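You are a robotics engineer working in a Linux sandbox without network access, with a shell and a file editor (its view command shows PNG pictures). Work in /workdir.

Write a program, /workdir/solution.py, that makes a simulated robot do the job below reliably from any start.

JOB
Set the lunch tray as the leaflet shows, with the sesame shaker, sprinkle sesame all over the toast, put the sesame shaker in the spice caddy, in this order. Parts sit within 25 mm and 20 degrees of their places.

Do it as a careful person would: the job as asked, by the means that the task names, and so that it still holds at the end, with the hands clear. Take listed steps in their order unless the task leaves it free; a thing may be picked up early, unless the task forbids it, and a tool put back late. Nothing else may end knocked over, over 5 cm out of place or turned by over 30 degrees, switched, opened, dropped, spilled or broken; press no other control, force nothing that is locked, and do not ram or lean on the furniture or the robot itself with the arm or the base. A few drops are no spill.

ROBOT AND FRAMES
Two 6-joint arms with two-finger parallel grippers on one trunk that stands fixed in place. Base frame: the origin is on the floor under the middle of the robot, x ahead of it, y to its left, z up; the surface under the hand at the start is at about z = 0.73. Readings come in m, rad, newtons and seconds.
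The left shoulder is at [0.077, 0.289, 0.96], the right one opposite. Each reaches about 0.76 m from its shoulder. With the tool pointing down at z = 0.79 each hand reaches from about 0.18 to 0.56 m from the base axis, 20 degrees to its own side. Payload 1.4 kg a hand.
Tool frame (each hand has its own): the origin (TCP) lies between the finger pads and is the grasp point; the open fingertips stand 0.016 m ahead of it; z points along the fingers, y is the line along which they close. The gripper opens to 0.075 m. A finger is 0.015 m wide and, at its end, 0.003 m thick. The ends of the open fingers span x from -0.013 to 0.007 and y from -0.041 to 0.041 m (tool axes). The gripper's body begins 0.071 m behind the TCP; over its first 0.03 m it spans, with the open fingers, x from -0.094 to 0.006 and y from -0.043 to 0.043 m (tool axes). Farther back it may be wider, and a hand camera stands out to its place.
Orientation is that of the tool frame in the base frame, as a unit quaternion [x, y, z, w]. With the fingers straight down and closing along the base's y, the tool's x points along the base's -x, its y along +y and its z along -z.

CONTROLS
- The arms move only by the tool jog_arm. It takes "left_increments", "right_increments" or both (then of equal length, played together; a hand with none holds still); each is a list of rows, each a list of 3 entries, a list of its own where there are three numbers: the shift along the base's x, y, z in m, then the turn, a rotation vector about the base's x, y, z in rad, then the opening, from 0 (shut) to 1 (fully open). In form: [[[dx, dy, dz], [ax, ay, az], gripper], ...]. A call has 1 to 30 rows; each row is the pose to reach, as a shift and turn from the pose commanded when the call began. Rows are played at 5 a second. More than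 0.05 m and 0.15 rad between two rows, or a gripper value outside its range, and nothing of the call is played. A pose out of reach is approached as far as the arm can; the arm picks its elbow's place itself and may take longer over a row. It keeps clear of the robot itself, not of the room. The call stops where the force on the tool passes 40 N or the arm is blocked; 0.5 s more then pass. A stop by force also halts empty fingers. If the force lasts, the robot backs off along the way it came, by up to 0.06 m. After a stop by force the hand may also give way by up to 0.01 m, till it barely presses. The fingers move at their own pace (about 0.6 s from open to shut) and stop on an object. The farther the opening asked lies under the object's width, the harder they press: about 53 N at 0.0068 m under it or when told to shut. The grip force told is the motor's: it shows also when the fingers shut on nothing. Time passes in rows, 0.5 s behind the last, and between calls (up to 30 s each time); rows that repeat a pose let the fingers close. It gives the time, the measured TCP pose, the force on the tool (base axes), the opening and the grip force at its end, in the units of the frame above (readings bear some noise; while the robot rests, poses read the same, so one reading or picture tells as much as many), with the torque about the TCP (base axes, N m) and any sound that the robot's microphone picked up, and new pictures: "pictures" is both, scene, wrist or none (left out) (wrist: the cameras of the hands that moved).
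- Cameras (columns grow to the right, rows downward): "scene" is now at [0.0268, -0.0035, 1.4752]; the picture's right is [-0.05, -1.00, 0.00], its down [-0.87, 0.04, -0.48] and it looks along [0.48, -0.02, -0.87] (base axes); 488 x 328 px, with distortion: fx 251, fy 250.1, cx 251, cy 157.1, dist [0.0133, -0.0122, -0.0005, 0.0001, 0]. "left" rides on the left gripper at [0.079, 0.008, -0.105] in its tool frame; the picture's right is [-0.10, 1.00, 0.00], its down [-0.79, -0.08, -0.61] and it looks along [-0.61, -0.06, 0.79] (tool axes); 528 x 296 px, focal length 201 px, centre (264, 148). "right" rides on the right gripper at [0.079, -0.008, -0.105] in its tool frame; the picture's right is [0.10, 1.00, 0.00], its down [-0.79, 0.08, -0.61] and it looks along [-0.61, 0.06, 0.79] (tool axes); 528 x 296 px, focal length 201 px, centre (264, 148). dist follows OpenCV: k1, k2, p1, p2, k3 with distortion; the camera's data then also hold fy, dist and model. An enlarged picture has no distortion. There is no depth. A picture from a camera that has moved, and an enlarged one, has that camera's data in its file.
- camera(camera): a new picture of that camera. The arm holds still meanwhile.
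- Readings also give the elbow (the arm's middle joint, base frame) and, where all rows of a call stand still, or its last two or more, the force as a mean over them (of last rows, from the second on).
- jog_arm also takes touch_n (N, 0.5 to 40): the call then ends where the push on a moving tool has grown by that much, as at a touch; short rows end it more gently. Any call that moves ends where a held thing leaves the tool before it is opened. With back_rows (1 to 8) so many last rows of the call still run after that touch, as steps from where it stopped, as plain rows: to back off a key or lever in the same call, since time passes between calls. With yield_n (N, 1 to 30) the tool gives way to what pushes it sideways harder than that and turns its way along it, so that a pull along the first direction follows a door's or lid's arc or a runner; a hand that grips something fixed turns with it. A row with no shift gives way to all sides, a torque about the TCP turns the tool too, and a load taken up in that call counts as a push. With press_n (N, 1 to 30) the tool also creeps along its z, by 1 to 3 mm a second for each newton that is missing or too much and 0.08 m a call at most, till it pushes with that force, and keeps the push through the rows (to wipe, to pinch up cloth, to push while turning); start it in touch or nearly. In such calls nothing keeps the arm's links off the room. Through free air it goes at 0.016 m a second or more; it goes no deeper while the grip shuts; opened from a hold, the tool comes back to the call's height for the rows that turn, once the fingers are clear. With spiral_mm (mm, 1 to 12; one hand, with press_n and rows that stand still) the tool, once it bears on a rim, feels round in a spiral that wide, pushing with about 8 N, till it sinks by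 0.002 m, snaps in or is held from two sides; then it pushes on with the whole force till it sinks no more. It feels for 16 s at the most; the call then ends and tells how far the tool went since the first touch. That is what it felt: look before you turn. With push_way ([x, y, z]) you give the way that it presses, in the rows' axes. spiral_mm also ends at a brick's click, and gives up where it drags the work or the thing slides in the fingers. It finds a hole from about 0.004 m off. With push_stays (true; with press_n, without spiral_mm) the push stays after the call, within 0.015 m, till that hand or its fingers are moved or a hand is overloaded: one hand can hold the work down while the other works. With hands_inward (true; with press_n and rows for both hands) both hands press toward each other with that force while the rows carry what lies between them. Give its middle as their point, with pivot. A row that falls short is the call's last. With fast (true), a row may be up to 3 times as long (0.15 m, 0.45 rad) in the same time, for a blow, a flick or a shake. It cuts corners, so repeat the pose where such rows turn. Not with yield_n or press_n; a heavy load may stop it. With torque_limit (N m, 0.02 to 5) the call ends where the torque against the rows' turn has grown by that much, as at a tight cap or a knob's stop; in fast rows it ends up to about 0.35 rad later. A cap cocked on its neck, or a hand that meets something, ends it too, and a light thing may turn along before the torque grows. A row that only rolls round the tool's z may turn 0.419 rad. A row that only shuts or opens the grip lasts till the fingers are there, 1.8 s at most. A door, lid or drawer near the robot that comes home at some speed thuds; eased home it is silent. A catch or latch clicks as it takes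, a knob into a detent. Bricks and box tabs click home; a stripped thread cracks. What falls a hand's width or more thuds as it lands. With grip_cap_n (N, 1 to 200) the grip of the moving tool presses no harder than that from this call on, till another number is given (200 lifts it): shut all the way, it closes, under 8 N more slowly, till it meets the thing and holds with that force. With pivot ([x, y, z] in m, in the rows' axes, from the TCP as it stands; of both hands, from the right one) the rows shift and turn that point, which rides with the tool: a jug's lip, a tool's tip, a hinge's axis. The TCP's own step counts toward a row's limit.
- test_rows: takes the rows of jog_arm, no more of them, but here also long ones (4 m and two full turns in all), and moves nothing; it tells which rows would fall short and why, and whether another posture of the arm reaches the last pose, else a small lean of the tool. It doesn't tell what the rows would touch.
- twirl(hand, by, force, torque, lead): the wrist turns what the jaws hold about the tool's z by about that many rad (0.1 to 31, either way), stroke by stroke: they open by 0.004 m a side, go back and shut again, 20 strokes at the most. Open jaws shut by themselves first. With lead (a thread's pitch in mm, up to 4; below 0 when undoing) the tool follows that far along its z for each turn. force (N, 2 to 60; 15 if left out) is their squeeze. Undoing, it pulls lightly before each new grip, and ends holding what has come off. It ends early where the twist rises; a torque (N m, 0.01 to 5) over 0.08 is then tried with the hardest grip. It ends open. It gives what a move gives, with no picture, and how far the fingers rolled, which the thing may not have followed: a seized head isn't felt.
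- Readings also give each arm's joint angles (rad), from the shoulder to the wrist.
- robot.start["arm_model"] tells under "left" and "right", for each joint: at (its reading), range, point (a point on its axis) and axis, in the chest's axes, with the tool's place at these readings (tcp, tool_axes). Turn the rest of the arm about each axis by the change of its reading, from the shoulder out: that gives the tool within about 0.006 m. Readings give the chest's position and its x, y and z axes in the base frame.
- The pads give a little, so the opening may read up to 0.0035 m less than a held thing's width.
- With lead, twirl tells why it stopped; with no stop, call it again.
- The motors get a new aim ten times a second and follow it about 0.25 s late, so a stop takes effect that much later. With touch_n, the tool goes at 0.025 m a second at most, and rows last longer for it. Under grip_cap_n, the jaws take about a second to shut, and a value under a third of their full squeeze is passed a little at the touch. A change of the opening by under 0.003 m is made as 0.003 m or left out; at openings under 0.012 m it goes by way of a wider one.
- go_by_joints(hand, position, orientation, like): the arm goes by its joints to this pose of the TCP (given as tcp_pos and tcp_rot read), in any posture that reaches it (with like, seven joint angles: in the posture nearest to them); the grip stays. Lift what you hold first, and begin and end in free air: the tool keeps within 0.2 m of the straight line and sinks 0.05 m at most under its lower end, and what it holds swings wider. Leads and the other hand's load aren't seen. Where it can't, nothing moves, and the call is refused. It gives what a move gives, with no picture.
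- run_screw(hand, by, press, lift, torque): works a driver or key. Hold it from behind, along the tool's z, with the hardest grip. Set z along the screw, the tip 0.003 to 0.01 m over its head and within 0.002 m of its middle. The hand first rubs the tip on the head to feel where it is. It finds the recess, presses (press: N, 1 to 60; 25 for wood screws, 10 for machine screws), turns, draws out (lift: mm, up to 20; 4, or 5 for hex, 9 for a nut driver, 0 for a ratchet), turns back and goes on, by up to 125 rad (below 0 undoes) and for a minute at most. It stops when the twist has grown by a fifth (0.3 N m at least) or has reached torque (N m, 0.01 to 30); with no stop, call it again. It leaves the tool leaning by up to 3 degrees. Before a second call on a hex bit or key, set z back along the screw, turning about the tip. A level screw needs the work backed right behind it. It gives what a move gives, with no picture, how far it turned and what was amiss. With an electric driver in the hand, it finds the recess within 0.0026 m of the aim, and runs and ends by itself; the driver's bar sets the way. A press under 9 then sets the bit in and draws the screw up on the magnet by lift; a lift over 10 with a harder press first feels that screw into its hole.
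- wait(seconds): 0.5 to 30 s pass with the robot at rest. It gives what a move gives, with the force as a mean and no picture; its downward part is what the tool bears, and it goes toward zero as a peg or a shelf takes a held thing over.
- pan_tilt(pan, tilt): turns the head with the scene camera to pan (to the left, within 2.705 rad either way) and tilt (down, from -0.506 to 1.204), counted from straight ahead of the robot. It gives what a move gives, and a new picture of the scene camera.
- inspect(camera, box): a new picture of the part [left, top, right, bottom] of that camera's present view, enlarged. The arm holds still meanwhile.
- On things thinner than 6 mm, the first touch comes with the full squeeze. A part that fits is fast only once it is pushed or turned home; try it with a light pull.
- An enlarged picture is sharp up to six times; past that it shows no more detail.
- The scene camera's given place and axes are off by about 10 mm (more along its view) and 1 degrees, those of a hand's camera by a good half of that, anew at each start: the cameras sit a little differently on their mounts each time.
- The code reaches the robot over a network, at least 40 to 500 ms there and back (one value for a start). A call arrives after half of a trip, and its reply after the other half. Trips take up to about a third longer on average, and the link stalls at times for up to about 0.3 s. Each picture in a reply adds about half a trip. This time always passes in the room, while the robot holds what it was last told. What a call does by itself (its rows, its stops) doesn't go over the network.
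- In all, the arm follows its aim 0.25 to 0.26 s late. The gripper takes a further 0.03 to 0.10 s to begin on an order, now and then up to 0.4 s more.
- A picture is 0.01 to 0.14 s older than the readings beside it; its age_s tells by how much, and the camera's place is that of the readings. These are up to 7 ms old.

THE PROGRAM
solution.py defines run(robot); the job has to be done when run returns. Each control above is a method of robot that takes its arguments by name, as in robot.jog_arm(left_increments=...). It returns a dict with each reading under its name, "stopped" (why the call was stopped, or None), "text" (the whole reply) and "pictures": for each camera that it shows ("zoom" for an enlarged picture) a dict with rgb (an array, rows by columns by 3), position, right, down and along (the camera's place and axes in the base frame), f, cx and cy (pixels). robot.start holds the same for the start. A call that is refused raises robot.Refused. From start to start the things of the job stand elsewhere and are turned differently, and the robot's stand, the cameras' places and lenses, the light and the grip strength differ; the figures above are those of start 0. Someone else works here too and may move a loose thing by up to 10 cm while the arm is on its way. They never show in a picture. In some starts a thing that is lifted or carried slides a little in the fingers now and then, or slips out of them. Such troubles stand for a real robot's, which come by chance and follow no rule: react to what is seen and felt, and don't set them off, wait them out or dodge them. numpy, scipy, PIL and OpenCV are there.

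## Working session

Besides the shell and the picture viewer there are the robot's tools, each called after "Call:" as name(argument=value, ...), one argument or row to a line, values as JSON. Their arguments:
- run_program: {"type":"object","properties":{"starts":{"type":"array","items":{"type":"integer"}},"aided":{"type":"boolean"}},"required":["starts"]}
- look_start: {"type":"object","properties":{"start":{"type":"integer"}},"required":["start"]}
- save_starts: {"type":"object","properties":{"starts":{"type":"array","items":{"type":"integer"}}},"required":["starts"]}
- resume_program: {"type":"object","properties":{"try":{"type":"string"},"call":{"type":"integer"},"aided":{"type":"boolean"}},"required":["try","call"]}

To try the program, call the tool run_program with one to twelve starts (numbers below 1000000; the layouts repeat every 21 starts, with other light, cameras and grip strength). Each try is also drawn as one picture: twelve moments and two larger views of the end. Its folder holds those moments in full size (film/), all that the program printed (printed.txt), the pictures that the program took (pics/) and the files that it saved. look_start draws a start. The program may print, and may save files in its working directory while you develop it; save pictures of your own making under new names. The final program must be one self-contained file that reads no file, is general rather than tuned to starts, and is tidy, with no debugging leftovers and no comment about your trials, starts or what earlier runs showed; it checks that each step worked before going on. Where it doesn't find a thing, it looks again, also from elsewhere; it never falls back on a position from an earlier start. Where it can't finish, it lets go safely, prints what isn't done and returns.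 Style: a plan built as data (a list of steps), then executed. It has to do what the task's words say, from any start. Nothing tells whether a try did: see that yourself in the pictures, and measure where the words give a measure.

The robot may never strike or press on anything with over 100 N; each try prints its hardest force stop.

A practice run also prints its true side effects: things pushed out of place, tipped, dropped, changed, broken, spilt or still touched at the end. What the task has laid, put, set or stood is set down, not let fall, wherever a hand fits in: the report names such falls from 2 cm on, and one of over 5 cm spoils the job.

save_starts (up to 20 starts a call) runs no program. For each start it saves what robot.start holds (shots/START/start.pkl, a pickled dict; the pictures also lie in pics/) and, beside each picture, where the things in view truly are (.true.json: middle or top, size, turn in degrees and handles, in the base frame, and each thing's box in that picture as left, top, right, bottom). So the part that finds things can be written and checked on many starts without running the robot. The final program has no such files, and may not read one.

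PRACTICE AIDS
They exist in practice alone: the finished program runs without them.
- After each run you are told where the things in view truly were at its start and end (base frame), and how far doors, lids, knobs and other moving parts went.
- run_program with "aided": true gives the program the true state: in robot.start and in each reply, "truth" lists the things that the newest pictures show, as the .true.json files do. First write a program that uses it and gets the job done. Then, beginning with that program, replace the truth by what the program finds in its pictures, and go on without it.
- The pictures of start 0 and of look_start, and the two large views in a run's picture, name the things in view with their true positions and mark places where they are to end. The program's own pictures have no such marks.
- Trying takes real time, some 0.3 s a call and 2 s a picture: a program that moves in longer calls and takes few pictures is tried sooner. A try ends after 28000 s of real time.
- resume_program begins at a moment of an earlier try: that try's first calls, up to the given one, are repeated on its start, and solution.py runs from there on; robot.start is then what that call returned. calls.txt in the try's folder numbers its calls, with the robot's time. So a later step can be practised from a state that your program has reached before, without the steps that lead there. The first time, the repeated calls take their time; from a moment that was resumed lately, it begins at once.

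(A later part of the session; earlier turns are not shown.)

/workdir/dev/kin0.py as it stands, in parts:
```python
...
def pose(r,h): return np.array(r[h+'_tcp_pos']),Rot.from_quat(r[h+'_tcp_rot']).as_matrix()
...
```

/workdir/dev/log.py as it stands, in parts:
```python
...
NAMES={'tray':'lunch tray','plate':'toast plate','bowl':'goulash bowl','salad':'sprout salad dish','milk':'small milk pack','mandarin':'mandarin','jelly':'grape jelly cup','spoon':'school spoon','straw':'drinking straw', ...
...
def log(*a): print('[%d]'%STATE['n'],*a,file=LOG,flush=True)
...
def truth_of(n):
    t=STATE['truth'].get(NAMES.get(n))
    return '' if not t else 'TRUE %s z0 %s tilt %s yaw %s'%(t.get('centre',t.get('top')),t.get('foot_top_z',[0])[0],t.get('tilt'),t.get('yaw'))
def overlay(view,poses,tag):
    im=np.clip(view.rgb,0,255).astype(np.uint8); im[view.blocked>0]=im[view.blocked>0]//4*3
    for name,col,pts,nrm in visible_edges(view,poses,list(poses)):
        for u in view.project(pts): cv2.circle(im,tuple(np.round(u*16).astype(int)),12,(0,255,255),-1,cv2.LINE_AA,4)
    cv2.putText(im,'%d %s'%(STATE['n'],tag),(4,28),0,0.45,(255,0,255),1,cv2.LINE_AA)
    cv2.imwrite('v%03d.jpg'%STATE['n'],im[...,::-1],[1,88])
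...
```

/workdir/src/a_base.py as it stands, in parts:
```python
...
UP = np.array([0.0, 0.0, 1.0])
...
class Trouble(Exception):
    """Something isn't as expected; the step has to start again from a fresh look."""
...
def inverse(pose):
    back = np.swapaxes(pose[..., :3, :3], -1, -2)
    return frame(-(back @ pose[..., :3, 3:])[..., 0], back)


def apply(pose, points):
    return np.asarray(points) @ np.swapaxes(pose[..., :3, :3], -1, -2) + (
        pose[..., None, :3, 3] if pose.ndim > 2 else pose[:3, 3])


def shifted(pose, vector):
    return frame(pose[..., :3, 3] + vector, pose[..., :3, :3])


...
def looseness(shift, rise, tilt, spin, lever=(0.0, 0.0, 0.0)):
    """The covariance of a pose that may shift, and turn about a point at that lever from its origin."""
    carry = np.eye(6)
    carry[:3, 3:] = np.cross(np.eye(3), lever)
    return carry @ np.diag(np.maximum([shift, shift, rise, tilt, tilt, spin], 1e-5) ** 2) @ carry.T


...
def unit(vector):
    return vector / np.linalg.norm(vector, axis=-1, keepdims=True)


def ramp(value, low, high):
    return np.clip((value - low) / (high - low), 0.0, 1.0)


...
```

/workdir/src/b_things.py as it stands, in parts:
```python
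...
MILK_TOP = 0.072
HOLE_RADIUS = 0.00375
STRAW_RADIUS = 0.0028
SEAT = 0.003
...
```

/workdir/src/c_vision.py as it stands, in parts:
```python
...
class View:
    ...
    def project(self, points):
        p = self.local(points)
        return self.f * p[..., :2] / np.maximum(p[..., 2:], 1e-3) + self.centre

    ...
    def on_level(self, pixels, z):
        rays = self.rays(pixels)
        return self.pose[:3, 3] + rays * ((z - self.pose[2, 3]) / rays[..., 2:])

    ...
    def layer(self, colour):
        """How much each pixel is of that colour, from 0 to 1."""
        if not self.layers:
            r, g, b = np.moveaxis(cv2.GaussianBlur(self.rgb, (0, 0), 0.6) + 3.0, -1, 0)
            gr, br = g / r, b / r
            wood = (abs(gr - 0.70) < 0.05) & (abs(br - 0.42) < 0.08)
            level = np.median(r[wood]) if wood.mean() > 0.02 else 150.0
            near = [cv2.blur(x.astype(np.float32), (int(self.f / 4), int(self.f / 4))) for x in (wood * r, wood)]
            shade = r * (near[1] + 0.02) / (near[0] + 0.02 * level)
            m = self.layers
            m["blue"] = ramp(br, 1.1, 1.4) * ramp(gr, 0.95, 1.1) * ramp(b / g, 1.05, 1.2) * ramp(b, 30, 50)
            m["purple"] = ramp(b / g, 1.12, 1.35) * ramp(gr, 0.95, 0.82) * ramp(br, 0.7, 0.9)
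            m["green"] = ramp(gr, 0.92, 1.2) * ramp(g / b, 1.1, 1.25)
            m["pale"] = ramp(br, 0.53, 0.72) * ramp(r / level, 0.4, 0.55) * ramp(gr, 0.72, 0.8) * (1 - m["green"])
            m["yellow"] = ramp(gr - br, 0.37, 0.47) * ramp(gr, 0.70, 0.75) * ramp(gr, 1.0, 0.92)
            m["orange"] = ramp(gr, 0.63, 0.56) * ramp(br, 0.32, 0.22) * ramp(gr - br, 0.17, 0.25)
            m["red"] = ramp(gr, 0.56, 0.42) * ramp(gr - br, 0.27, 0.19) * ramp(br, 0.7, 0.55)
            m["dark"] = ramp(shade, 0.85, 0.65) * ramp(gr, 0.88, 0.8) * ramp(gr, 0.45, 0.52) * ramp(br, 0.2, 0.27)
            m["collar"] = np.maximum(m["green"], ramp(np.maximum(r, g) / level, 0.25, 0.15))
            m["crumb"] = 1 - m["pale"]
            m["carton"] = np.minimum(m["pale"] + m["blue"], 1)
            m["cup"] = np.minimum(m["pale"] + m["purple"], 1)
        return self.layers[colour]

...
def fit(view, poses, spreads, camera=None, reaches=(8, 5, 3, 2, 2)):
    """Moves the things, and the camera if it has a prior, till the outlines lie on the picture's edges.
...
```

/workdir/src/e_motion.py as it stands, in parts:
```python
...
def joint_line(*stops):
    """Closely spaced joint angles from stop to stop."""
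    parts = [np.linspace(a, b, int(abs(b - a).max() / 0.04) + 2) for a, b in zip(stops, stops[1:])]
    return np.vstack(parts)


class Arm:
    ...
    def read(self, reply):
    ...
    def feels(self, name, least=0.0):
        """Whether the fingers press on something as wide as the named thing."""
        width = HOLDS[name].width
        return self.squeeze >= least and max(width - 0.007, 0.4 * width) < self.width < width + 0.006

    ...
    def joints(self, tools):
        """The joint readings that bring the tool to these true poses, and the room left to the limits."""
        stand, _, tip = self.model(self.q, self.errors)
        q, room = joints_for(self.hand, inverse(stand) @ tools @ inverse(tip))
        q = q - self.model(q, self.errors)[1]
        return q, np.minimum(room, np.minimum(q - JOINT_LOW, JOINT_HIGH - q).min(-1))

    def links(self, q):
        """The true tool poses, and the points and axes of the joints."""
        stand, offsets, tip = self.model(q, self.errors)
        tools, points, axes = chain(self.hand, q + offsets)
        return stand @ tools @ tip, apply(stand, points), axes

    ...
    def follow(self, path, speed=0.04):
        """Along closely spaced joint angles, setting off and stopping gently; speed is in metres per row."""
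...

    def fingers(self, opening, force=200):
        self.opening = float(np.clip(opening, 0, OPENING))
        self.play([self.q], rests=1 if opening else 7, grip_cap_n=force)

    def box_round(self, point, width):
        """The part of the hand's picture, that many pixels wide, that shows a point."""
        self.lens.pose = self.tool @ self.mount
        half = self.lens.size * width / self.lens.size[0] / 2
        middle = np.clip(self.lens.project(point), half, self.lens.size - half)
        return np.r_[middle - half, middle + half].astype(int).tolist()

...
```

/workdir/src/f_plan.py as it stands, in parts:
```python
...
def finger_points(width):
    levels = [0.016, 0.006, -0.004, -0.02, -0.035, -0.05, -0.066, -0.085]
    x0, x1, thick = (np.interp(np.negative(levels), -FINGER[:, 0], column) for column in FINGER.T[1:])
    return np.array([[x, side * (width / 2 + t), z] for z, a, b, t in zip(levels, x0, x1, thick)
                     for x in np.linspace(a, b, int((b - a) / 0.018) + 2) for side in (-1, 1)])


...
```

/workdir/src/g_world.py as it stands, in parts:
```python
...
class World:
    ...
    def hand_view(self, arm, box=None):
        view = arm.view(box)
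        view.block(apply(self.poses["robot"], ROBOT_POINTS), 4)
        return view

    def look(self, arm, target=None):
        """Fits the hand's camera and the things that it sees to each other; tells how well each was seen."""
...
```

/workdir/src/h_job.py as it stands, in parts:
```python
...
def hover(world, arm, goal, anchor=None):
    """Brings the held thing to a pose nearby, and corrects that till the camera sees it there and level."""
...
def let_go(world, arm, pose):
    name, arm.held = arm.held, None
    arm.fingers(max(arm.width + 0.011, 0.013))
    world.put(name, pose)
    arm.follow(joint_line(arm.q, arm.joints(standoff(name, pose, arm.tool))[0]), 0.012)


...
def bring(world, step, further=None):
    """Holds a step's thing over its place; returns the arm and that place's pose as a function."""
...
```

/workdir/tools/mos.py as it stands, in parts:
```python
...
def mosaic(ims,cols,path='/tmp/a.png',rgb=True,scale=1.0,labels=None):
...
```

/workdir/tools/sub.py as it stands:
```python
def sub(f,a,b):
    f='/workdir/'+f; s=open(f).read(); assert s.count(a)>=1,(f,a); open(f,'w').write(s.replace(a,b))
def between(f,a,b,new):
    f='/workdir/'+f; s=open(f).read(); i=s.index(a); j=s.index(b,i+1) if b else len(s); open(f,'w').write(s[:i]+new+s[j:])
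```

```bash
cd /workdir; cat src/h_job.py; cat dev/log.py
```

```text
# ---------------------------------------------------------------- handling things

def take(world, arm, name, grip):
    """Comes down on a thing, looking on the way, grips it and lifts it clear."""
    hold = HOLDS[name]

    def over():
        return standoff(name, world.poses[name], world.poses[name] @ grip)

    stops = route(arm, arm.joints(over())[0], world.poses, hold.opening)
    arm.opening = hold.opening
    arm.follow(joint_line(*stops[:-1]))
    world.look(arm, name)
    arm.reach(over(), 0.03, 0.003)
    world.look(arm, name)
    arm.reach(over(), within=0.002)
    arm.reach(world.poses[name] @ grip)
    close_on(arm, name)
    arm.held, arm.grip = name, inverse(world.poses[name]) @ arm.tool
    world.taken.add(name)
    start = world.poses[name]
    rise = rise_needed(apply(start, thing_points(name))[None], without(world.poses, name))[0]
    hover(world, arm, lambda: shifted(start, max(rise, 0.012) * UP))


def close_on(arm, name):
    """Grips a thing. The fingers land up to a millimetre off their aim, so a frail one is felt for, ever narrower."""
    hold = HOLDS[name]
    for opening in hold.width + np.linspace(0.0006, -0.0004, 40) if hold.frail else [0.0]:
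        if hold.frail:
            arm.fingers(opening + 0.0035)
        arm.fingers(opening, hold.force)
        if arm.feels(name, 0.7) and not (hold.frail and arm.width > hold.width):
            return
    arm.fingers(hold.opening)
    raise Trouble(f"the fingers didn't close on the {name}")


def hover(world, arm, goal, anchor=None):
    """Brings the held thing to a pose nearby, and corrects that till the camera sees it there and level."""
    points = thing_points(arm.held)
    for _ in range(4):
        arm.reach(goal() @ arm.grip, 0.008, 0.002)
        world.look(arm, anchor)
        if abs(apply(world.poses[arm.held], points) - apply(goal(), points)).max() < 0.004:
            return


def carry(world, arm, goal):
    """Brings the held thing over a goal; returns the turn about its axis that suits there, or None if none does."""
    name, start = arm.held, upright(arm.tool @ inverse(arm.grip))
    others, spins = without(world.poses, name), spins_of(name)
    costs = grip_costs(arm, name, goal, release_pose(name, goal, spins @ arm.grip), release_width(name), others, 0.0)
    costs += [0.15 * abs(wrap(yaw_of(goal @ spin) - yaw_of(start))) for spin in spins]
    for k in np.argsort(costs)[:np.isfinite(costs).sum()]:
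        if travel(world, arm, goal @ spins[k]):
            return spins[k]
    return None


def travel(world, arm, goal):
    """Carries the held thing upright to just over a pose, if there is a way."""
    start = shifted(upright(arm.tool @ inverse(arm.grip)), -0.012 * UP)
    way = carry_route(arm, arm.held, arm.grip, start, goal, without(world.poses, arm.held))
    if way:
        arm.follow(joint_line(arm.q, way[1][0]), 0.01)
        arm.follow(way[1], HOLDS[arm.held].speed)
        world.put(arm.held, arm.tool @ inverse(arm.grip))
    return bool(way)


def set_down(world, arm, goal, anchor=None):
    """Lowers the held thing from over its goal, looking on the way, and lets it go."""
    name = arm.held
    world.look(arm, anchor)
    height = world.poses[name][2, 3] - goal()[2, 3]
    for stop in (height, 0.02) if height > 0.04 else (height,):
        hover(world, arm, lambda: shifted(goal(), max(stop, 0.012) * UP), anchor)
    tool = release_pose(name, goal(), arm.grip)
    arm.reach(shifted(tool, 0.004 * UP), 0.008)
    arm.follow(joint_line(arm.q, arm.joints(shifted(tool, -0.0015 * UP))[0]), 0.004)
    let_go(world, arm, goal())


def let_go(world, arm, pose):
    name, arm.held = arm.held, None
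    arm.fingers(max(arm.width + 0.011, 0.013))
    world.put(name, pose)
    arm.follow(joint_line(arm.q, arm.joints(standoff(name, pose, arm.tool))[0]), 0.012)


def hold_aside(world, arm):
    """Brings the held thing over a free spot on the arm's own side, and returns its pose on that spot."""
    spots = free_spots(arm.held, world.poses)
    spots = spots[np.argsort(np.linalg.norm(spots[:, :2] - [0.3, 0.45 * SIDE[arm.hand]], axis=1))]
    for spot, turned in product(spread_out(spots, 40), (0.0, -0.6, 0.6)):
        pose = frame(spot, about(2, yaw_of(arm.tool @ inverse(arm.grip)) + turned))
        spin = carry(world, arm, pose)
        if spin is not None:
            return pose @ spin
    raise Trouble(f"no free spot for the {arm.held}")


def set_aside(world, arm):
    pose = hold_aside(world, arm)
    set_down(world, arm, lambda: pose)


def fetch(world, name, goal, further=None):
    """The arm that holds a thing with a grip that suits its goal; a thing that has none is moved to where it has."""
    for _ in range(5):
        for arm in world.arms:
            if arm.held == name:
                return arm
        world.require(name)
        choice, relay = choose_grip(world.arms, name, world.poses[name], goal(), world.poses, further), None
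        if choice is None and name != "straw":
            relay = choose_relay(world.arms, name, goal(), world.poses, further)
            choice = relay is not None and choose_grip(world.arms, name, world.poses[name], relay, world.poses)
        if not choice:
            break
        _, arm, grip = choice
        if not arm.calibrated:
            world.calibrate(arm)
            world.park(arm)
            continue
        take(world, arm, name, grip)
        if relay is not None:
            spin = carry(world, arm, relay)
            if spin is None:
                raise Trouble(f"no way to carry the {name}")
            set_down(world, arm, lambda: relay @ spin)
            world.survey()
    raise Trouble(f"no grip for the {name}")


def bring(world, step, further=None):
    """Holds a step's thing over its place; returns the arm and that place's pose as a function."""
    world.require(step.anchor)

    def goal():
        return world.poses[step.anchor] @ frame(step.place)

    for _ in range(2):
        arm = fetch(world, step.thing, goal, further)
        spin = carry(world, arm, goal())
        if spin is not None:
            return arm, lambda: goal() @ spin
        if step.thing != "straw":
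            set_aside(world, arm)
            world.survey()
    raise Trouble(f"no way to carry the {step.thing}")


def set_thing(world, step):
    arm, goal = bring(world, step)
    set_down(world, arm, goal, step.anchor)


# ---------------------------------------------------------------- the straw

def straw_end(world, arm):
    """Where an enlarged picture shows the straw to end on the milk's top, from the hole: toward the camera, across.

    Also returns those two directions, and the line of sight scaled to sink by 1.
    """
    view = world.hand_view(arm, arm.box_round(apply(world.poses["milk"], [0, 0, MILK_TOP]), 130))
    spreads = {"milk": looseness(0.003, 0.001, 0.003, 0.02)}
    poses, seen, _ = fit(view, {"milk": world.poses["milk"]}, spreads, reaches=(24, 16, 10, 6, 4, 3))
    hole = apply(poses["milk"], [0, 0, MILK_TOP])
    sight = hole - view.pose[:3, 3]
    toward = unit(-sight * [1, 1, 0])
    axes = np.array([toward, np.cross(UP, toward)])
    red = cv2.morphologyEx(np.uint8(view.layer("red") > 0.4), cv2.MORPH_OPEN, np.ones((5, 5)))
    points = (view.on_level(np.argwhere(red)[:, ::-1], hole[2]) - hole) @ axes.T
    points = points[np.linalg.norm(points, axis=1) < 0.025]
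    if seen["milk"][0] < 0.3 or not len(points):
        raise Trouble("the straw and its hole aren't both seen")
    world.poses["milk"] = poses["milk"]
    farthest = points[:, 0].max()
    return np.array([farthest, points[points[:, 0] > farthest - 0.004, 1].mean()]), axes, sight / -sight[2]


def in_hole(world, arm):
    """Whether the straw is seen to be cut off by the hole's near edge."""
    toward, across = straw_end(world, arm)[0]
    return HOLE_RADIUS - 0.0016 < toward < HOLE_RADIUS + 0.0008 and abs(across) < 0.0019


def enter_hole(world, arm, goal):
    """Lines the straw's tip up with the hole and goes gently along the line of sight; tells whether it went in."""
    def lower(shift, height):
        tool = shifted(goal() @ arm.grip, (MILK_TOP - SEAT + height) * UP)
        tool[:2, 3] = (arm.tool[:3, 3] + shift + apply(inverse(arm.grip), [0, 0, 0]) @ (arm.tool - tool)[:3, :3].T)[:2]
        arm.follow(joint_line(arm.q, arm.joints(tool)[0]), 0.003)
        return np.linalg.norm(gap(arm.tool, tool)[:3])

    for _ in range(8):
        end, axes, sight = straw_end(world, arm)
        height = (arm.tool @ inverse(arm.grip))[2, 3] - goal()[2, 3] + SEAT - MILK_TOP
        shift = ([STRAW_RADIUS, 0] - end) @ axes
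        if np.linalg.norm(shift) < 0.0013 and height < 0.007:
            lower(shift + sight * (height + 0.001), -0.005)
            if not in_hole(world, arm):
                return False
            return lower(np.zeros(3), -0.017) < 0.006 and in_hole(world, arm)
        lower(shift + sight * (height - 0.0045), 0.0045)
    return False


def stick_in(world, step):
    """Tries the straw in the hole till it is seen to be in, then slides it to the bottom."""
    arm, goal = bring(world, step, sight_cost)
    world.look(arm, step.anchor)
    for _ in range(8):
        hover(world, arm, lambda: shifted(goal(), (MILK_TOP - SEAT + 0.012) * UP), step.anchor)
        if enter_hole(world, arm, goal):
            arm.follow(joint_line(arm.q, arm.joints(shifted(goal(), 0.002 * UP) @ arm.grip)[0]), 0.006)
            return let_go(world, arm, goal())
        arm.follow(joint_line(arm.q, arm.joints(shifted(arm.tool, 0.03 * UP))[0]), 0.006)
    raise Trouble("the straw doesn't find the hole")


# ---------------------------------------------------------------- the sesame

TOAST_SPOTS = grid([-0.035, 0.0, 0.035], [-0.033, 0.0, 0.033], [0.022])[[0, 1, 2, 5, 4, 3, 6, 7, 8]]
SHAKE = 0.045


def sprinkle(world, step):
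    """Tips the shaker over the toast and shakes it over each spot that is still bare."""
    world.require(step.anchor)
    spots = apply(world.poses[step.anchor], TOAST_SPOTS[world.bare_spots()])
    arm = fetch(world, step.thing, lambda: world.poses[step.thing] if "caddy" not in world.poses else
                world.poses["caddy"] @ frame([0, 0, CADDY_FLOOR]),
                lambda arm, grip: choose_pour(arm, grip, spots, world.poses)[0])
    cost, shakers = choose_pour(arm, arm.grip, spots, world.poses)
    if not np.isfinite(cost) or not travel(world, arm, shifted(shakers[0], -0.012 * UP)):
        set_aside(world, arm)
        raise Trouble("the shaker can't be tipped over the toast with this grip")
    world.look(arm, "plate")
    tipping = arm.joints(shakers[:len(POUR_ANGLES)] @ arm.grip)[0]
    arm.follow(tipping, 0.03)
    try:
        for shaker in shakers[len(POUR_ANGLES):]:
            low, high = (arm.joints(shifted(shaker, -back * shaker[:3, 2]) @ arm.grip)[0] for back in (0.0, SHAKE))
            arm.follow(joint_line(arm.q, low), 0.02)
            arm.play([high, low] * 2, fast=True)
        world.rounds += 1
    finally:
        if arm.held:
            arm.follow(tipping[::-1], 0.03)
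    world.look(arm)
    hold_aside(world, arm)


# ---------------------------------------------------------------- the job

class Step(NamedTuple):
    """What is done with a thing, and its place in the frame of an anchor; the tray's x is the leaflet's right."""
    act: Callable
    thing: str
    anchor: str
    place: tuple = (0.0, 0.0, 0.0)


PLAN = [
    Step(set_thing, "plate", "tray", (-0.072, -0.031, TRAY_FLOOR)),
    Step(set_thing, "bowl", "tray", (0.106, -0.025, TRAY_FLOOR)),
    Step(set_thing, "salad", "tray", (0.025, 0.082, TRAY_FLOOR)),
    Step(set_thing, "milk", "tray", (0.135, 0.089, TRAY_FLOOR)),
    Step(stick_in, "straw", "milk", (0.0, 0.0, SEAT)),
    Step(set_thing, "mandarin", "tray", (-0.134, 0.097, TRAY_FLOOR)),
    Step(set_thing, "jelly", "tray", (-0.062, 0.099, TRAY_FLOOR)),
    Step(set_thing, "spoon", "tray", (0.086, -0.107, TRAY_FLOOR)),
    Step(sprinkle, "shaker", "toast"),
    Step(set_thing, "shaker", "caddy", (0.0, 0.0, CADDY_FLOOR)),
]
TRIES = 5


def is_done(world, step):
    """Whether the latest pictures show a step's result."""
    if step.act is sprinkle:
        return world.rounds > 2 or not world.bare_spots().any()
    if world.missing & {step.thing, step.anchor} or any(arm.held == step.thing for arm in world.arms):
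        return False
    off = inverse(world.poses[step.anchor] @ frame(step.place)) @ world.poses[step.thing]
    period = SHAPES[step.thing].period
    return np.linalg.norm(off[:2, 3]) < 0.016 and (not period or abs(wrap(yaw_of(off), period)) < np.radians(13))


def run(robot):
    world, tries = World(robot), dict.fromkeys(PLAN, 0)
    while True:
        world.survey()
        left = [step for step in PLAN if not is_done(world, step)]
        if not left or tries[left[0]] == TRIES:
            break
        step = left[0]
        tries[step] += 1
        try:
            for arm in world.arms:
                if arm.held not in (None, step.thing):
                    set_aside(world, arm)
            step.act(world, step)
        except Trouble as trouble:
            print(f"{step.thing}: {trouble}")
            for arm in world.arms:
                if arm.held:
                    hold_aside(world, arm)
    for arm in world.arms:
        if arm.held:
            set_aside(world, arm)
        world.park(arm)
    for step in left:
        print(f"Not done: {step.act.__name__} {step.thing}, {step.anchor}")

# ---- dev logging (not part of the final program)
import pickle,sys,traceback,time
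NAMES={'tray':'lunch tray','plate':'toast plate','bowl':'goulash bowl','salad':'sprout salad dish','milk':'small milk pack','mandarin':'mandarin','jelly':'grape jelly cup','spoon':'school spoon','straw':'drinking straw','shaker':'sesame shaker','caddy':'caddy','toast':'honey toast'}
np.set_printoptions(precision=1,suppress=True,linewidth=200)
LOG=open('log.txt','w'); STATE={'n':0,'truth':{},'pic':0,'clock':0}
def log(*a): print('[%d]'%STATE['n'],*a,file=LOG,flush=True)
def _tr(r):
    for t in r.get('truth',None) or []:
        old=STATE['truth'].get(t['name']); STATE['truth'][t['name']]=t
        if old and t['name']!='honey toast' and NAMES.get(STATE.get('last'))!=t['name']:
            a,b=(np.array(x.get('centre',x.get('top'))) for x in (old,t))
            if np.linalg.norm(a-b)>0.005: log('  MOVED',t['name'],a*1000,'->',b*1000,'tilt',t.get('tilt'),'yaw',old.get('yaw'),t.get('yaw'))
class Spy:
    def __init__(s,robot):
        s.r=robot; s.start=robot.start; s.Refused=robot.Refused; _tr(robot.start)
    def __getattr__(s,k):
        f=getattr(s.r,k)
        def g(**kw):
            r=f(**kw); STATE['n']+=1; STATE['reply']=r; _tr(r)
            for h in SIDE:
                if h+'_force' in r: STATE[h]=np.array(r[h+'_force'])
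            extra=[l for l in r.get('text','').split('\n') if not l.startswith(('left_','right_','clock','chest','head','left joints','right joints'))]
            if k not in('inspect','camera','pan_tilt','test_rows') and (extra or r.get('stopped')): log('  !',k,r.get('stopped'),' | '.join(extra)[:300])
            return r
        return g
def truth_of(n):
    t=STATE['truth'].get(NAMES.get(n))
    return '' if not t else 'TRUE %s z0 %s tilt %s yaw %s'%(t.get('centre',t.get('top')),t.get('foot_top_z',[0])[0],t.get('tilt'),t.get('yaw'))
def overlay(view,poses,tag):
    im=np.clip(view.rgb,0,255).astype(np.uint8); im[view.blocked>0]=im[view.blocked>0]//4*3
    for name,col,pts,nrm in visible_edges(view,poses,list(poses)):
        for u in view.project(pts): cv2.circle(im,tuple(np.round(u*16).astype(int)),12,(0,255,255),-1,cv2.LINE_AA,4)
    cv2.putText(im,'%d %s'%(STATE['n'],tag),(4,28),0,0.45,(255,0,255),1,cv2.LINE_AA)
    cv2.imwrite('v%03d.jpg'%STATE['n'],im[...,::-1],[1,88])
def wrap_after(owner,name,after,before=None):
    f=getattr(owner,name) if not isinstance(owner,dict) else owner[name]
    def g(*a,**k):
        if before: before(*a,**k)
        out=f(*a,**k)
        if after: after(out,*a,**k)
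        return out
    if isinstance(owner,dict): owner[name]=g
    else: setattr(owner,name,g)
G=globals()
def _ti(self,*a): Exception.__init__(self,*a); log('TROUBLE',*a)
Trouble.__init__=_ti
def _hv(out,w,arm,box=None): STATE['view']=out; STATE['before']=arm.tool; STATE['fits']=[]
wrap_after(World,'hand_view',_hv)
def _fit(out,*a,**k): STATE.setdefault('fits',[]).append(out)
wrap_after(G,'fit',_fit)
_look0=World.look
def _look(w,arm,target=None):
    try: return _look0(w,arm,target)
    finally:
        d=gap(STATE['before'],arm.tool)*1000; n=arm.held or target; s=''; seen={}
        for f in STATE['fits']: seen.update(f[1])
        if n in w.poses: s='%s pos %s tilt %.1f %s'%(n,w.poses[n][:3,3]*1000,np.degrees(tilt_of(w.poses[n])),truth_of(n))
        log('look',arm.hand[0],target,'d',d.round().astype(int),' '.join('%s %.2f/%d'%(k[:3],*v) for k,v in seen.items() if v[1]),'|',s)
        overlay(STATE['view'],w.shaped(),str(n))
World.look=_look
def _se(out,w,arm):
    overlay(STATE['view'],{'milk':w.poses['milk']},'end %s'%(out[0]*1000)); st=arm.tool@inverse(arm.grip)
    log('end',out[0]*1000,'model tip',(st-w.poses['milk'])[:3,3]*1000,'F',STATE[arm.hand],truth_of('straw'))
wrap_after(G,'straw_end',_se)
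wrap_after(G,'enter_hole',lambda out,*a: log('ENTER',out))
wrap_after(G,'sticks_out',lambda out,*a: log('sticks_out',out))
def _scan(out,w,view,names,camera=None):
    pickle.dump(dict(jpg=cv2.imencode('.jpg',np.clip(view.rgb,0,255).astype(np.uint8),[1,97])[1],blocked=np.packbits(view.blocked>0),pose=view.pose,f=view.f,centre=view.centre,poses=dict(w.poses),truth=dict(STATE['truth']),missing=set(w.missing)),open('s%03d.pkl'%STATE['n'],'wb'))
    log('scan missing',w.missing or '',' '.join('%s%.2f'%(k[:3],v) for k,v in STATE.pop('sc',{}).items())); overlay(view,{k:v for k,v in w.poses.items() if k in SHAPES},'scan')
wrap_after(World,'scan',_scan)
def _det(out,view,name,*a,**k): STATE.setdefault('sc',{})[name]=out[0]
wrap_after(G,'detect',_det)
def _reach(out,arm,tool,*a,**k):
    e=gap(arm.tool,tool)*1000
    if np.linalg.norm(e[:3])>2.5 or abs(STATE[arm.hand]).max()>7: log('  reach err',e,'F',STATE[arm.hand])
wrap_after(Arm,'reach',_reach)
def _fing(out,arm,opening,force=200):
  if not 0.005<opening<0.011 or arm.squeeze>0.3: log('  fingers %.3f'%opening,'width %.4f'%arm.width,'grip',STATE['reply'][arm.hand+'_grip_force'],'F',STATE[arm.hand])
wrap_after(Arm,'fingers',_fing)
def _mount(out,view,tool,width): log('mount',None if out is None else gap(inverse(tool)@view.given,out)*1000)
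wrap_after(G,'fit_mount',_mount)
def _take(w,arm,name,grip): STATE['last']=None; log('TAKE',name,arm.hand,'tilt %.0f'%(180-np.degrees(tilt_of(grip))),'at',grip[:3,3]*1000,'cpu %.0f'%time.process_time())
wrap_after(G,'take',None,_take)
def _hov(w,arm,*a,**k): STATE['last']=arm.held
wrap_after(G,'hover',None,_hov)
wrap_after(G,'choose_relay',lambda out,*a,**k: log('RELAY',None if out is None else out[:3,3]*1000))
wrap_after(G,'carry_route',lambda out,*a,**k: STATE.__setitem__('way',out))
wrap_after(G,'travel',lambda out,w,arm,g: out and log('  travel heights',(STATE['way'][2]-TABLE)*1000,'cost %.2f'%STATE['way'][0]))
def _specks(out,plan):
    im=np.clip(plan,0,255).astype(np.uint8); raw=im.copy()
    for u in out: im[u[1],u[0]]=(0,255,255)
    cv2.imwrite('t%03d.png'%STATE['n'],np.hstack([raw,im])[...,::-1]); STATE['specks']=out
wrap_after(G,'specks',_specks)
def _bare(out,w):
    if not w.rounds: return
    t=w.poses['toast']; s=STATE['specks']*0.0006+t[:2,3]-0.1; s=s[np.linalg.norm(s-w.poses['plate'][:2,3],axis=1)<0.083]; h=STATE['heading']
    sp=apply(t,TOAST_SPOTS)[:,:2]; on=(abs((s-t[:2,3])@t[:2,:2])<[0.06,0.055]).all(1)
    log('bare',out.astype(int),'n',len(s),'on',on.sum(),'lead',(s.mean(0)-t[:2,3])@about(2,h)[:2,:2]*1000,'counts',[int((np.linalg.norm(s-p,axis=1)<0.017).sum()) for p in sp])
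wrap_after(World,'bare_spots',_bare)
def _pour(out,arm,grip,spots,poses): STATE['pour']=out
wrap_after(G,'choose_pour',_pour)
def _trav(out,w,arm,g):
    if arm.held=='shaker' and STATE.get('pour') and STATE['pour'][1] is not None:
        sh=STATE['pour'][1][len(POUR_ANGLES):]; STATE['heading']=np.arctan2(sh[0,1,2],sh[0,0,2])
        log('  pour heading %.0f'%np.degrees(STATE['heading']),'mouth z',(apply(sh,MOUTH[None])[:,0,2]-w.poses['toast'][2,3]-0.02)*1000); STATE['pour']=None
wrap_after(G,'travel',_trav)
_run0=run
def run(robot):
    try: _run0(Spy(robot))
    except Exception: print(traceback.format_exc()[-600:])
    log('END cpu %.0f'%time.process_time())
    T=STATE['truth']
    if 'lunch tray' in T:
        t=T['lunch tray']; y=np.radians(t['yaw']); y=np.radians(-125)+wrap(y+np.radians(125),np.pi); tr=frame(t['centre'],about(2,y))
        log('FINAL',' '.join('%s%s'%(s.thing[:3],((apply(inverse(tr),T[NAMES[s.thing]]['centre'])-s.place)[:2]*1000).round().astype(int)) for s in PLAN if s.anchor=='tray'))
```

```bash
cd /workdir; grep -n "TAKE straw" -A14 runs/032_start3/log.txt | cut -c1-260; grep -n "TAKE straw" -A14 runs/032_start2/log.txt | cut -c1-260; cat tools/mos.py; cat tools/sub.py; cat dev/t_resume.py
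```

```text
57:[161] TAKE straw right tilt 24 at [ -2.5  -0.7 111.2] cpu 12
58-[164] look r straw d [ 0  0  0  4 -1  0] tra 0.59/54 pla 1.00/43 str 0.79/39 cad 0.86/7 | straw pos [ 587.9 -214.6  735. ] tilt 0.0 TRUE [0.575, -0.201, 0.797] z0 0.735 tilt 0 yaw -86.0
59-[166] look r straw d [0 0 0 2 0 1] tra 0.66/47 pla 1.00/44 str 0.78/41 cad 1.00/5 | straw pos [ 588.3 -215.3  735. ] tilt 0.0 TRUE [0.575, -0.201, 0.797] z0 0.735 tilt 0 yaw -86.0
60-[198]   fingers 0.006 width 0.0057 grip 1.5 F [-1.8  0.6 -0.7]
61-[201] look r None d [0 0 0 0 1 1] tra 0.36/36 pla 1.00/42 str 1.00/37 | straw pos [ 586.8 -215.3  775.8] tilt 0.7 TRUE [0.575, -0.2, 0.838] z0 0.776 tilt 1 yaw -90.0
62-[203]   travel heights [47. 88.] cost 0.50
63-[204] look r milk d [ 1  0  1  1 -5 -2] tra 1.00/39 pla 1.00/23 bow 0.64/58 mil 1.00/42 man 1.00/25 sal 0.80/25 spo 0.84/37 cad 0.91/23 sha 1.00/16 str 0.97/37 | straw pos [296.1 -14.9 820.2] tilt 0.4 TRUE [0.283, -0.002, 0.884] z0 0.822 tilt 0 yaw -97.0
64-[206] look r milk d [ 0  0  0  1 -1  0] tra 0.97/40 pla 1.00/23 bow 0.66/58 mil 1.00/43 man 1.00/25 sal 0.83/24 spo 0.83/36 cad 0.91/23 sha 1.00/16 str 1.00/36 | straw pos [296.6 -13.2 818.3] tilt 0.5 TRUE [0.283, -0.001, 0.882] z0 0.82 tilt 0 yaw -97.0
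65-[207] end [-7.5 -1.9] model tip [ 2.   2.1 84. ] F [-0.2 -0.1  1. ] TRUE [0.283, -0.001, 0.882] z0 0.82 tilt 0 yaw -97.0
66-[209] end [ 3.4 -0.3] model tip [-3.  -0.2 75.9] F [0.4 0.4 0.3] TRUE [0.278, -0.003, 0.874] z0 0.812 tilt 1 yaw -97.0
67-[211] end [ 7.  -2.3] model tip [-0.9  2.5 66.2] F [-0.7 -0.3  1.6] TRUE [0.28, 0.0, 0.868] z0 0.806 tilt 2 yaw -96.0
68-[211] ENTER False
69-[215]   reach err [-1.9 -2.  -0.7 -7.4  4.8 -2.7] F [-1.2 -2.6 -1.3]
70-[216] look r milk d [ 0  0  0 -1  1  3] tra 1.00/38 pla 1.00/24 bow 0.60/58 mil 1.00/44 man 1.00/25 sal 0.83/24 spo 0.84/37 cad 0.91/23 sha 1.00/16 str 0.97/37 | straw pos [296.7 -13.5 819.1] tilt 0.4 TRUE [0.282, -0.001, 0.886] z0 0.823 tilt 2 yaw -97.0
71-[217] end [-7.6 -2.1] model tip [ 2.1  2.2 84.5] F [-1.2 -2.6 -1.3] TRUE [0.282, -0.001, 0.886] z0 0.823 tilt 2 yaw -97.0
57:[154] TAKE straw right tilt 12 at [  0.   -0.1 112.1] cpu 12
58-[157] look r straw d [ 0 -1  0 -3 -2 -1] tra 0.44/27 bow 0.54/24 mil 1.00/13 jel 1.00/40 sal 0.50/6 spo 1.00/41 str 0.88/16 | straw pos [ 599.7 -331.3  735. ] tilt 0.0 TRUE [0.579, -0.337, 0.797] z0 0.735 tilt 0 yaw -78.0
59-[161] look r straw d [0 0 0 1 1 0] tra 0.33/27 bow 0.56/25 mil 0.93/15 jel 1.00/40 spo 1.00/42 str 0.81/16 | straw pos [ 599.6 -331.9  735. ] tilt 0.0 TRUE [0.579, -0.337, 0.797] z0 0.735 tilt 0 yaw -78.0
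60-[168]   fingers 0.007 width 0.0063 grip 0.4 F [ 3.4  0.8 -0.1]
61-[188]   fingers 0.006 width 0.0057 grip 0.7 F [-0.1  1.   0.2]
62-[192] look r None d [0 0 0 0 0 1] tra 0.19/21 bow 0.59/32 mil 0.86/28 jel 1.00/39 spo 1.00/41 str 1.00/12 | straw pos [ 596.4 -332.7  776.8] tilt 0.5 TRUE [0.576, -0.337, 0.839] z0 0.777 tilt 1 yaw -80.0
63-[194]   travel heights [47. 88.] cost 0.50
64-[195] look r milk d [ 1  0  0 -3 -3 -1] tra 0.91/46 pla 1.00/11 bow 0.89/45 mil 0.95/44 sal 1.00/11 str 0.83/12 | straw pos [ 475.3 -235.8  820.4] tilt 0.3 TRUE [0.457, -0.242, 0.885] z0 0.822 tilt 1 yaw -83.0
65-[197] look r milk d [0 0 0 0 2 1] tra 0.89/45 pla 0.92/12 bow 0.84/49 mil 0.95/44 sal 1.00/9 str 0.83/12 | straw pos [ 478.3 -234.9  818.6] tilt 0.4 TRUE [0.459, -0.241, 0.882] z0 0.82 tilt 1 yaw -83.0
66-[198] end [-12.9  -0.9] model tip [-1.3  1.4 84.2] F [-3.4 -0.9 -1.1] TRUE [0.459, -0.241, 0.882] z0 0.82 tilt 1 yaw -83.0
67-[200] end [5.2 3.1] model tip [ 5.7 -8.9 74.5] F [1.  0.6 1.4] TRUE [0.466, -0.251, 0.873] z0 0.81 tilt 1 yaw -84.0
68-[202] end [11.  -5.7] model tip [ -2.7 -12.8  75.3] F [ 0.8 -0.3 -1.5] TRUE [0.458, -0.254, 0.873] z0 0.81 tilt 2 yaw -85.0
69-[204] end [-2.   2.8] model tip [ 3.7 -4.4 79. ] F [-2.8 -1.7 -0.4] TRUE [0.464, -0.246, 0.877] z0 0.815 tilt 2 yaw -85.0
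70-[206] end [-1.   3.1] model tip [ 4.1 -4.6 75.7] F [1.6 0.7 0.5] TRUE [0.464, -0.247, 0.874] z0 0.811 tilt 1 yaw -85.0
71-[208] end [ 7.2 -3.7] model tip [ -0.6 -10.8  75.5] F [2.6 0.8 0.8] TRUE [0.461, -0.253, 0.873] z0 0.811 tilt 2 yaw -86.0
import cv2,numpy as np,sys
def mosaic(ims,cols,path='/tmp/a.png',rgb=True,scale=1.0,labels=None):
    h=max(i.shape[0] for i in ims); w=max(i.shape[1] for i in ims)
    rows=(len(ims)+cols-1)//cols
    M=np.zeros((rows*h,cols*w,3),np.uint8)
    for k,i in enumerate(ims):
        if i.ndim==2: i=np.dstack([i]*3)
        i=np.ascontiguousarray(i[:,:,::-1] if rgb else i)
        if labels: cv2.putText(i,str(labels[k]),(4,16),0,0.55,(0,255,0),2)
        M[k//cols*h:k//cols*h+i.shape[0],k%cols*w:k%cols*w+i.shape[1]]=i
    if scale!=1: M=cv2.resize(M,None,fx=scale,fy=scale,interpolation=cv2.INTER_AREA if scale<1 else cv2.INTER_CUBIC)
    cv2.imwrite(path,M)
if __name__=='__main__':
    cols=int(sys.argv[1]); sc=float(sys.argv[2])
    mosaic([cv2.imread(f) for f in sys.argv[3:]],cols,rgb=False,scale=sc,labels=[f.split('/')[-1][:-4] for f in sys.argv[3:]])
def sub(f,a,b):
    f='/workdir/'+f; s=open(f).read(); assert s.count(a)>=1,(f,a); open(f,'w').write(s.replace(a,b))
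def between(f,a,b,new):
    f='/workdir/'+f; s=open(f).read(); i=s.index(a); j=s.index(b,i+1) if b else len(s); open(f,'w').write(s[:i]+new+s[j:])
_wi=World.__init__
def _winit(self,robot):
    _wi(self,robot); self.taken={'straw','spoon'}
World.__init__=_winit
```

```bash
cd /workdir; python tools/mos.py 2 1.3 runs/032_start3/v206.jpg runs/032_start3/v211.jpg runs/032_start2/v197.jpg runs/032_start2/v200.jpg
```

```text
(no output)
```

View /tmp/a.png

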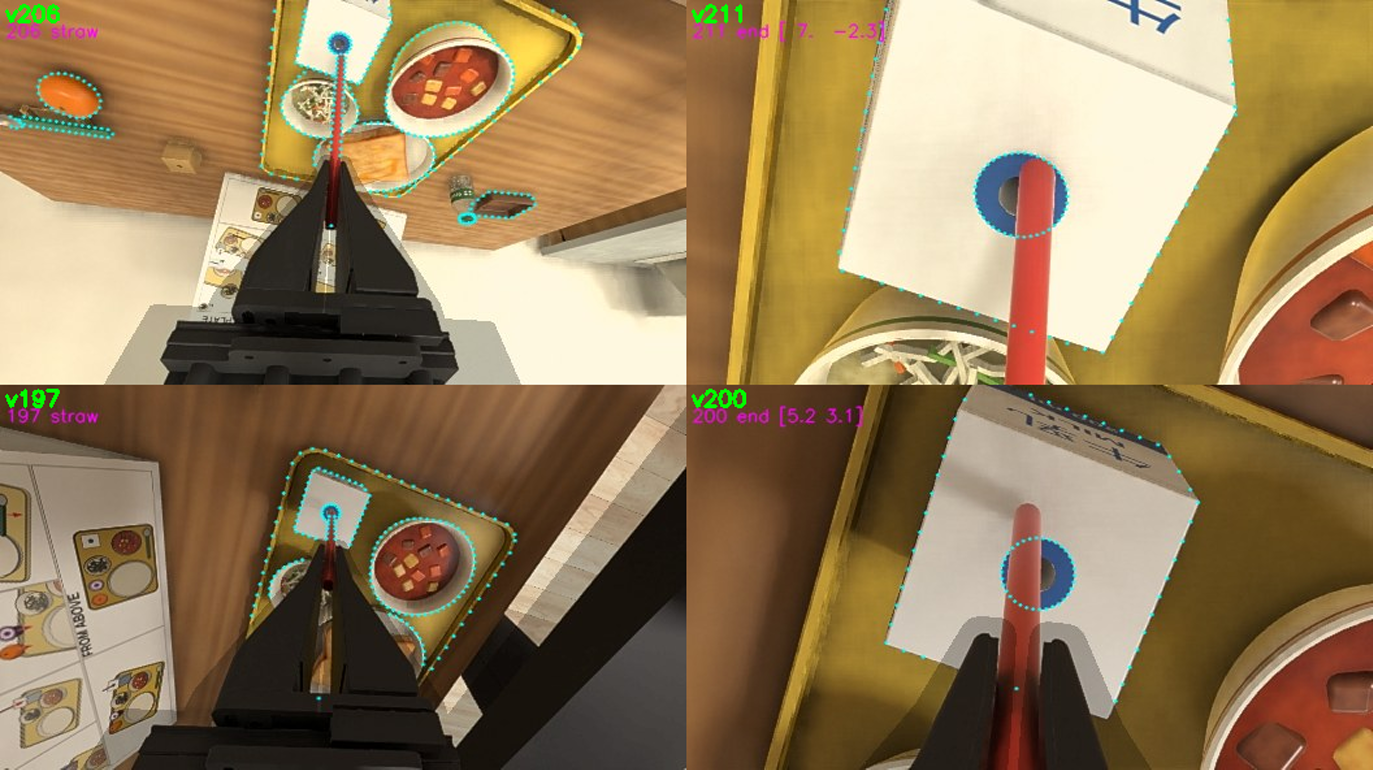

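```bash
cd /workdir; cat > /tmp/z.py <<'E'
import cv2,numpy as np,sys
sys.path.insert(0,'tools')
from mos import mosaic
import glob,re
ims=[];lab=[]
for run in ['030_start0','032_start2','032_start3']:
    L=open(f'runs/{run}/log.txt').read()
    ns=re.findall(r'\[(\d+)\] end (\[.*?\])',L)
    for n,e in ns[:8]:
        im=cv2.imread(f'runs/{run}/v{int(n):03d}.jpg')[...,::-1]
        f=im.astype(float); blue=(f[...,2]>1.4*f[...,0])&(f[...,1]<150)&(f[...,2]>60); blue[:40]=0
        k=cv2.blur(blue.astype(np.float32),(70,70)); v,u=np.unravel_index(k.argmax(),k.shape)
        c=cv2.getRectSubPix(im,(140,140),(float(u),float(v))); f=c.astype(float)
        p=np.clip((f[...,0]-f[...,1])/(f[...,0]+10)*400,0,255).astype(np.uint8)
        ims.append(np.vstack([c,np.dstack([p]*3)])); lab.append(e)
mosaic(ims,10,labels=lab,scale=1.1)
E
python /tmp/z.py
```

```text
(no output)
```

View /tmp/a.png

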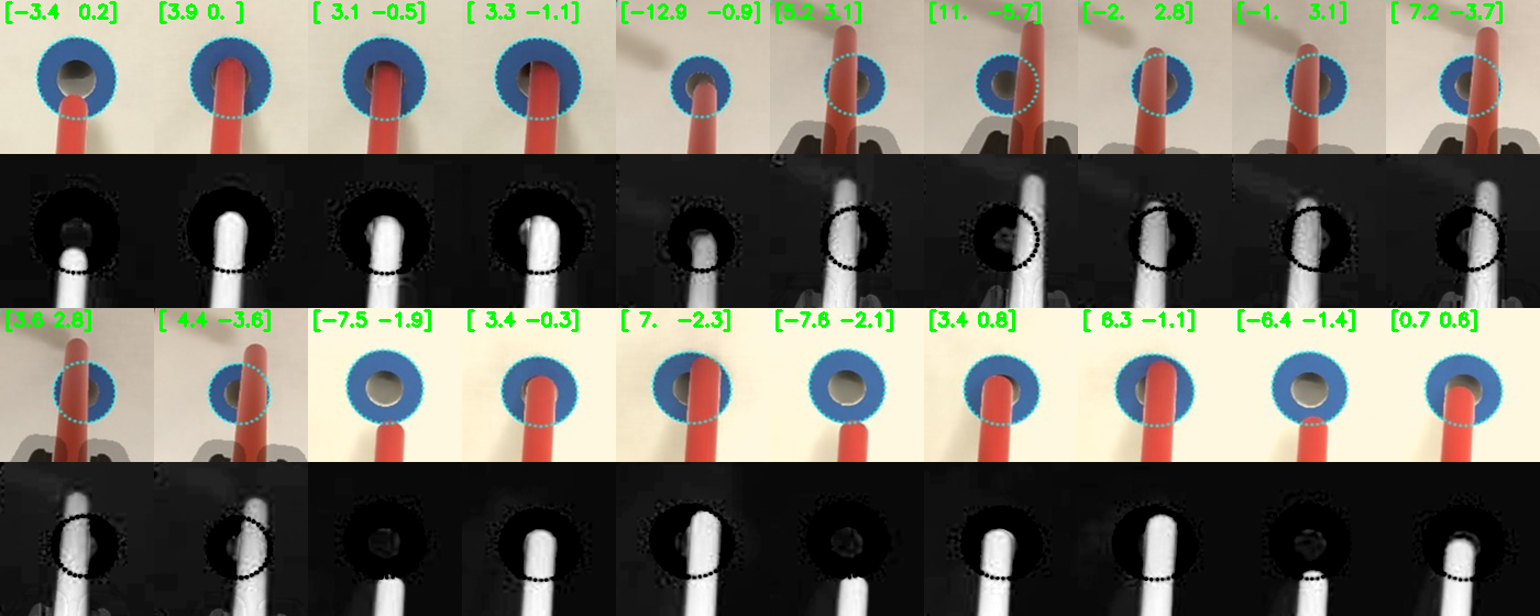

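```bash
cd /workdir; cat > /tmp/e.py <<'E'
exec(open('/workdir/tools/sub.py').read())
sub('src/c_vision.py','''            m["dark"] =''','''            m["rosy"] = ramp(gr, 0.78, 0.62)
            m["dark"] =''')
sub('src/e_motion.py','''    def fingers(self''','''    def creep(self, point, *shifts):
        """Takes a point that rides on the hand through small shifts. The wrist, which has much play, stays as it is."""
        _, points, axes = self.links(self.q)
        steps = np.array(shifts) @ np.linalg.inv(np.cross(axes[:3], point - points[:3]))
        self.follow(self.q + np.pad(steps, ((0, 0), (0, 3))), 0.004)

    def fingers(self''')
sub('src/h_job.py','''        if arm.feels(name, 0.7) and not (hold.frail and arm.width > hold.width):''','''        if arm.feels(name, 0.6) and not (hold.frail and arm.width > hold.width - 0.00025):''')
between('src/h_job.py','def straw_end','# ---------------------------------------------------------------- the sesame','''PECK_DEPTH, PECK_RISE, TEST_DEPTH = 0.004, 0.014, 0.012


def straw_end(world, arm):
    """Where an enlarged picture shows the straw to end on the milk's top, from the hole: toward the camera, across.

    Also returns those two directions, and the line of sight scaled to sink by 1.
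    """
    view = world.hand_view(arm, arm.box_round(apply(world.poses["milk"], [0, 0, MILK_TOP]), 130))
    spreads = {"milk": looseness(0.003, 0.003, 0.003, 0.02)}
    poses, seen, _ = fit(view, {"milk": world.poses["milk"]}, spreads, reaches=(24, 16, 10, 6, 4, 3))
    hole = apply(poses["milk"], [0, 0, MILK_TOP])
    sight = hole - view.pose[:3, 3]
    toward = unit(-sight * [1, 1, 0])
    axes = np.array([toward, np.cross(UP, toward)])
    straw = cv2.morphologyEx(np.uint8(view.layer("rosy") > 0.5), cv2.MORPH_OPEN, np.ones((5, 5)))
    points = (view.on_level(np.argwhere(straw)[:, ::-1], hole[2]) - hole) @ axes.T
    points = points[np.linalg.norm(points, axis=1) < 0.024]
    if seen["milk"][0] < 0.3 or not len(points):
        raise Trouble("the straw and its hole aren't both seen")
    farthest = points[:, 0].max()
    return np.array([farthest, points[points[:, 0] > farthest - 0.004, 1].mean()]), axes, sight / -sight[2]


def enter_hole(world, arm):
    """Pecks at the milk's top, aiming anew from where the tip came down, till the straw is in the hole.

    A tip that only seems to be in slides up in the fingers when it is pushed, and then leaves the hole with the
    hand's first step back. Returns how far the straw has slid in such tests.
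    """
    tip = (arm.tool @ inverse(arm.grip))[:3, 3]
    end, axes, sight = straw_end(world, arm)
    shift = ([STRAW_RADIUS, 0] - end) @ axes + sight * (tip[2] - world.poses["milk"][2, 3] - MILK_TOP) - PECK_DEPTH * UP
    slid = 0.0
    for _ in range(40):
        arm.creep(tip, (shift[2] + PECK_RISE) * UP, shift + PECK_RISE * UP, shift)
        end, axes, _ = straw_end(world, arm)
        shift = 0.7 * ([STRAW_RADIUS, 0] - end) @ axes - 0.0002 * UP
        if np.all(abs(end - [HOLE_RADIUS - 0.0003, 0]) < [0.0007, 0.0013]):
            back = (TEST_DEPTH - 0.001) * UP - 0.004 * axes[0]
            arm.creep(tip, -TEST_DEPTH * UP)
            arm.creep(tip, back[2] * UP, back)
            if np.all(abs(straw_end(world, arm)[0] - [STRAW_RADIUS, 0]) < 0.0016):
                return slid
            shift, slid = shift - back, slid + TEST_DEPTH
            if slid > 0.04:
                break
    raise Trouble("the straw doesn't find the hole")


def stick_in(world, step):
    """Brings the straw over its hole and into it, and slides it to the bottom."""
    arm, goal = bring(world, step, sight_cost)
    if world.look(arm, step.anchor)["straw"][0] < 0.3:
        arm.held = None
        raise Trouble("the straw isn't in the fingers")
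    hover(world, arm, lambda: shifted(goal(), (MILK_TOP - SEAT + 0.012) * UP), step.anchor)
    slid = enter_hole(world, arm)
    tool = goal() @ arm.grip
    room = apply(tool, finger_points(arm.width))[:, 2].min() - (world.poses["milk"][2, 3] + MILK_TOP + 0.008)
    arm.follow(joint_line(arm.q, arm.joints(shifted(tool, -min(slid, room) * UP))[0]), 0.006)
    let_go(world, arm, goal())


''')
sub('dev/log.py',"""    overlay(STATE['view'],{'milk':w.poses['milk']},'end %s'%(out[0]*1000)); st=arm.tool@inverse(arm.grip)
    log('end',out[0]*1000,'model tip',(st-w.poses['milk'])[:3,3]*1000,'F',STATE[arm.hand],truth_of('straw'))""","""    m=STATE['fits'][-1][0]['milk']; st=arm.tool@inverse(arm.grip); v=STATE['view']
    cv2.imwrite('e%03d.png'%STATE['n'],cv2.getRectSubPix(np.clip(v.rgb,0,255).astype(np.uint8),(140,140),tuple(v.project(apply(m,[0,0,MILK_TOP]))))[...,::-1])
    t=STATE['truth'].get(NAMES['straw'])
    log('end',out[0]*1000,'read z %.1f seen z %.1f'%((st-w.poses['milk'])[2,3]*1000-72,(st-m)[2,3]*1000-72),'F',STATE[arm.hand],t and 'true z %.0f tilt %s'%(t['foot_top_z'][0]*1000-806,t['tilt']))""")
E
python /tmp/e.py; cat > dev/t_straw.py <<'E'
PLAN=[s for s in PLAN if s.thing in ('milk','straw')]
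E
tools/build.sh dev/log.py dev/t_straw.py; python -c "import solution"; rm -f log.txt
```

```text
1751 solution.py
```

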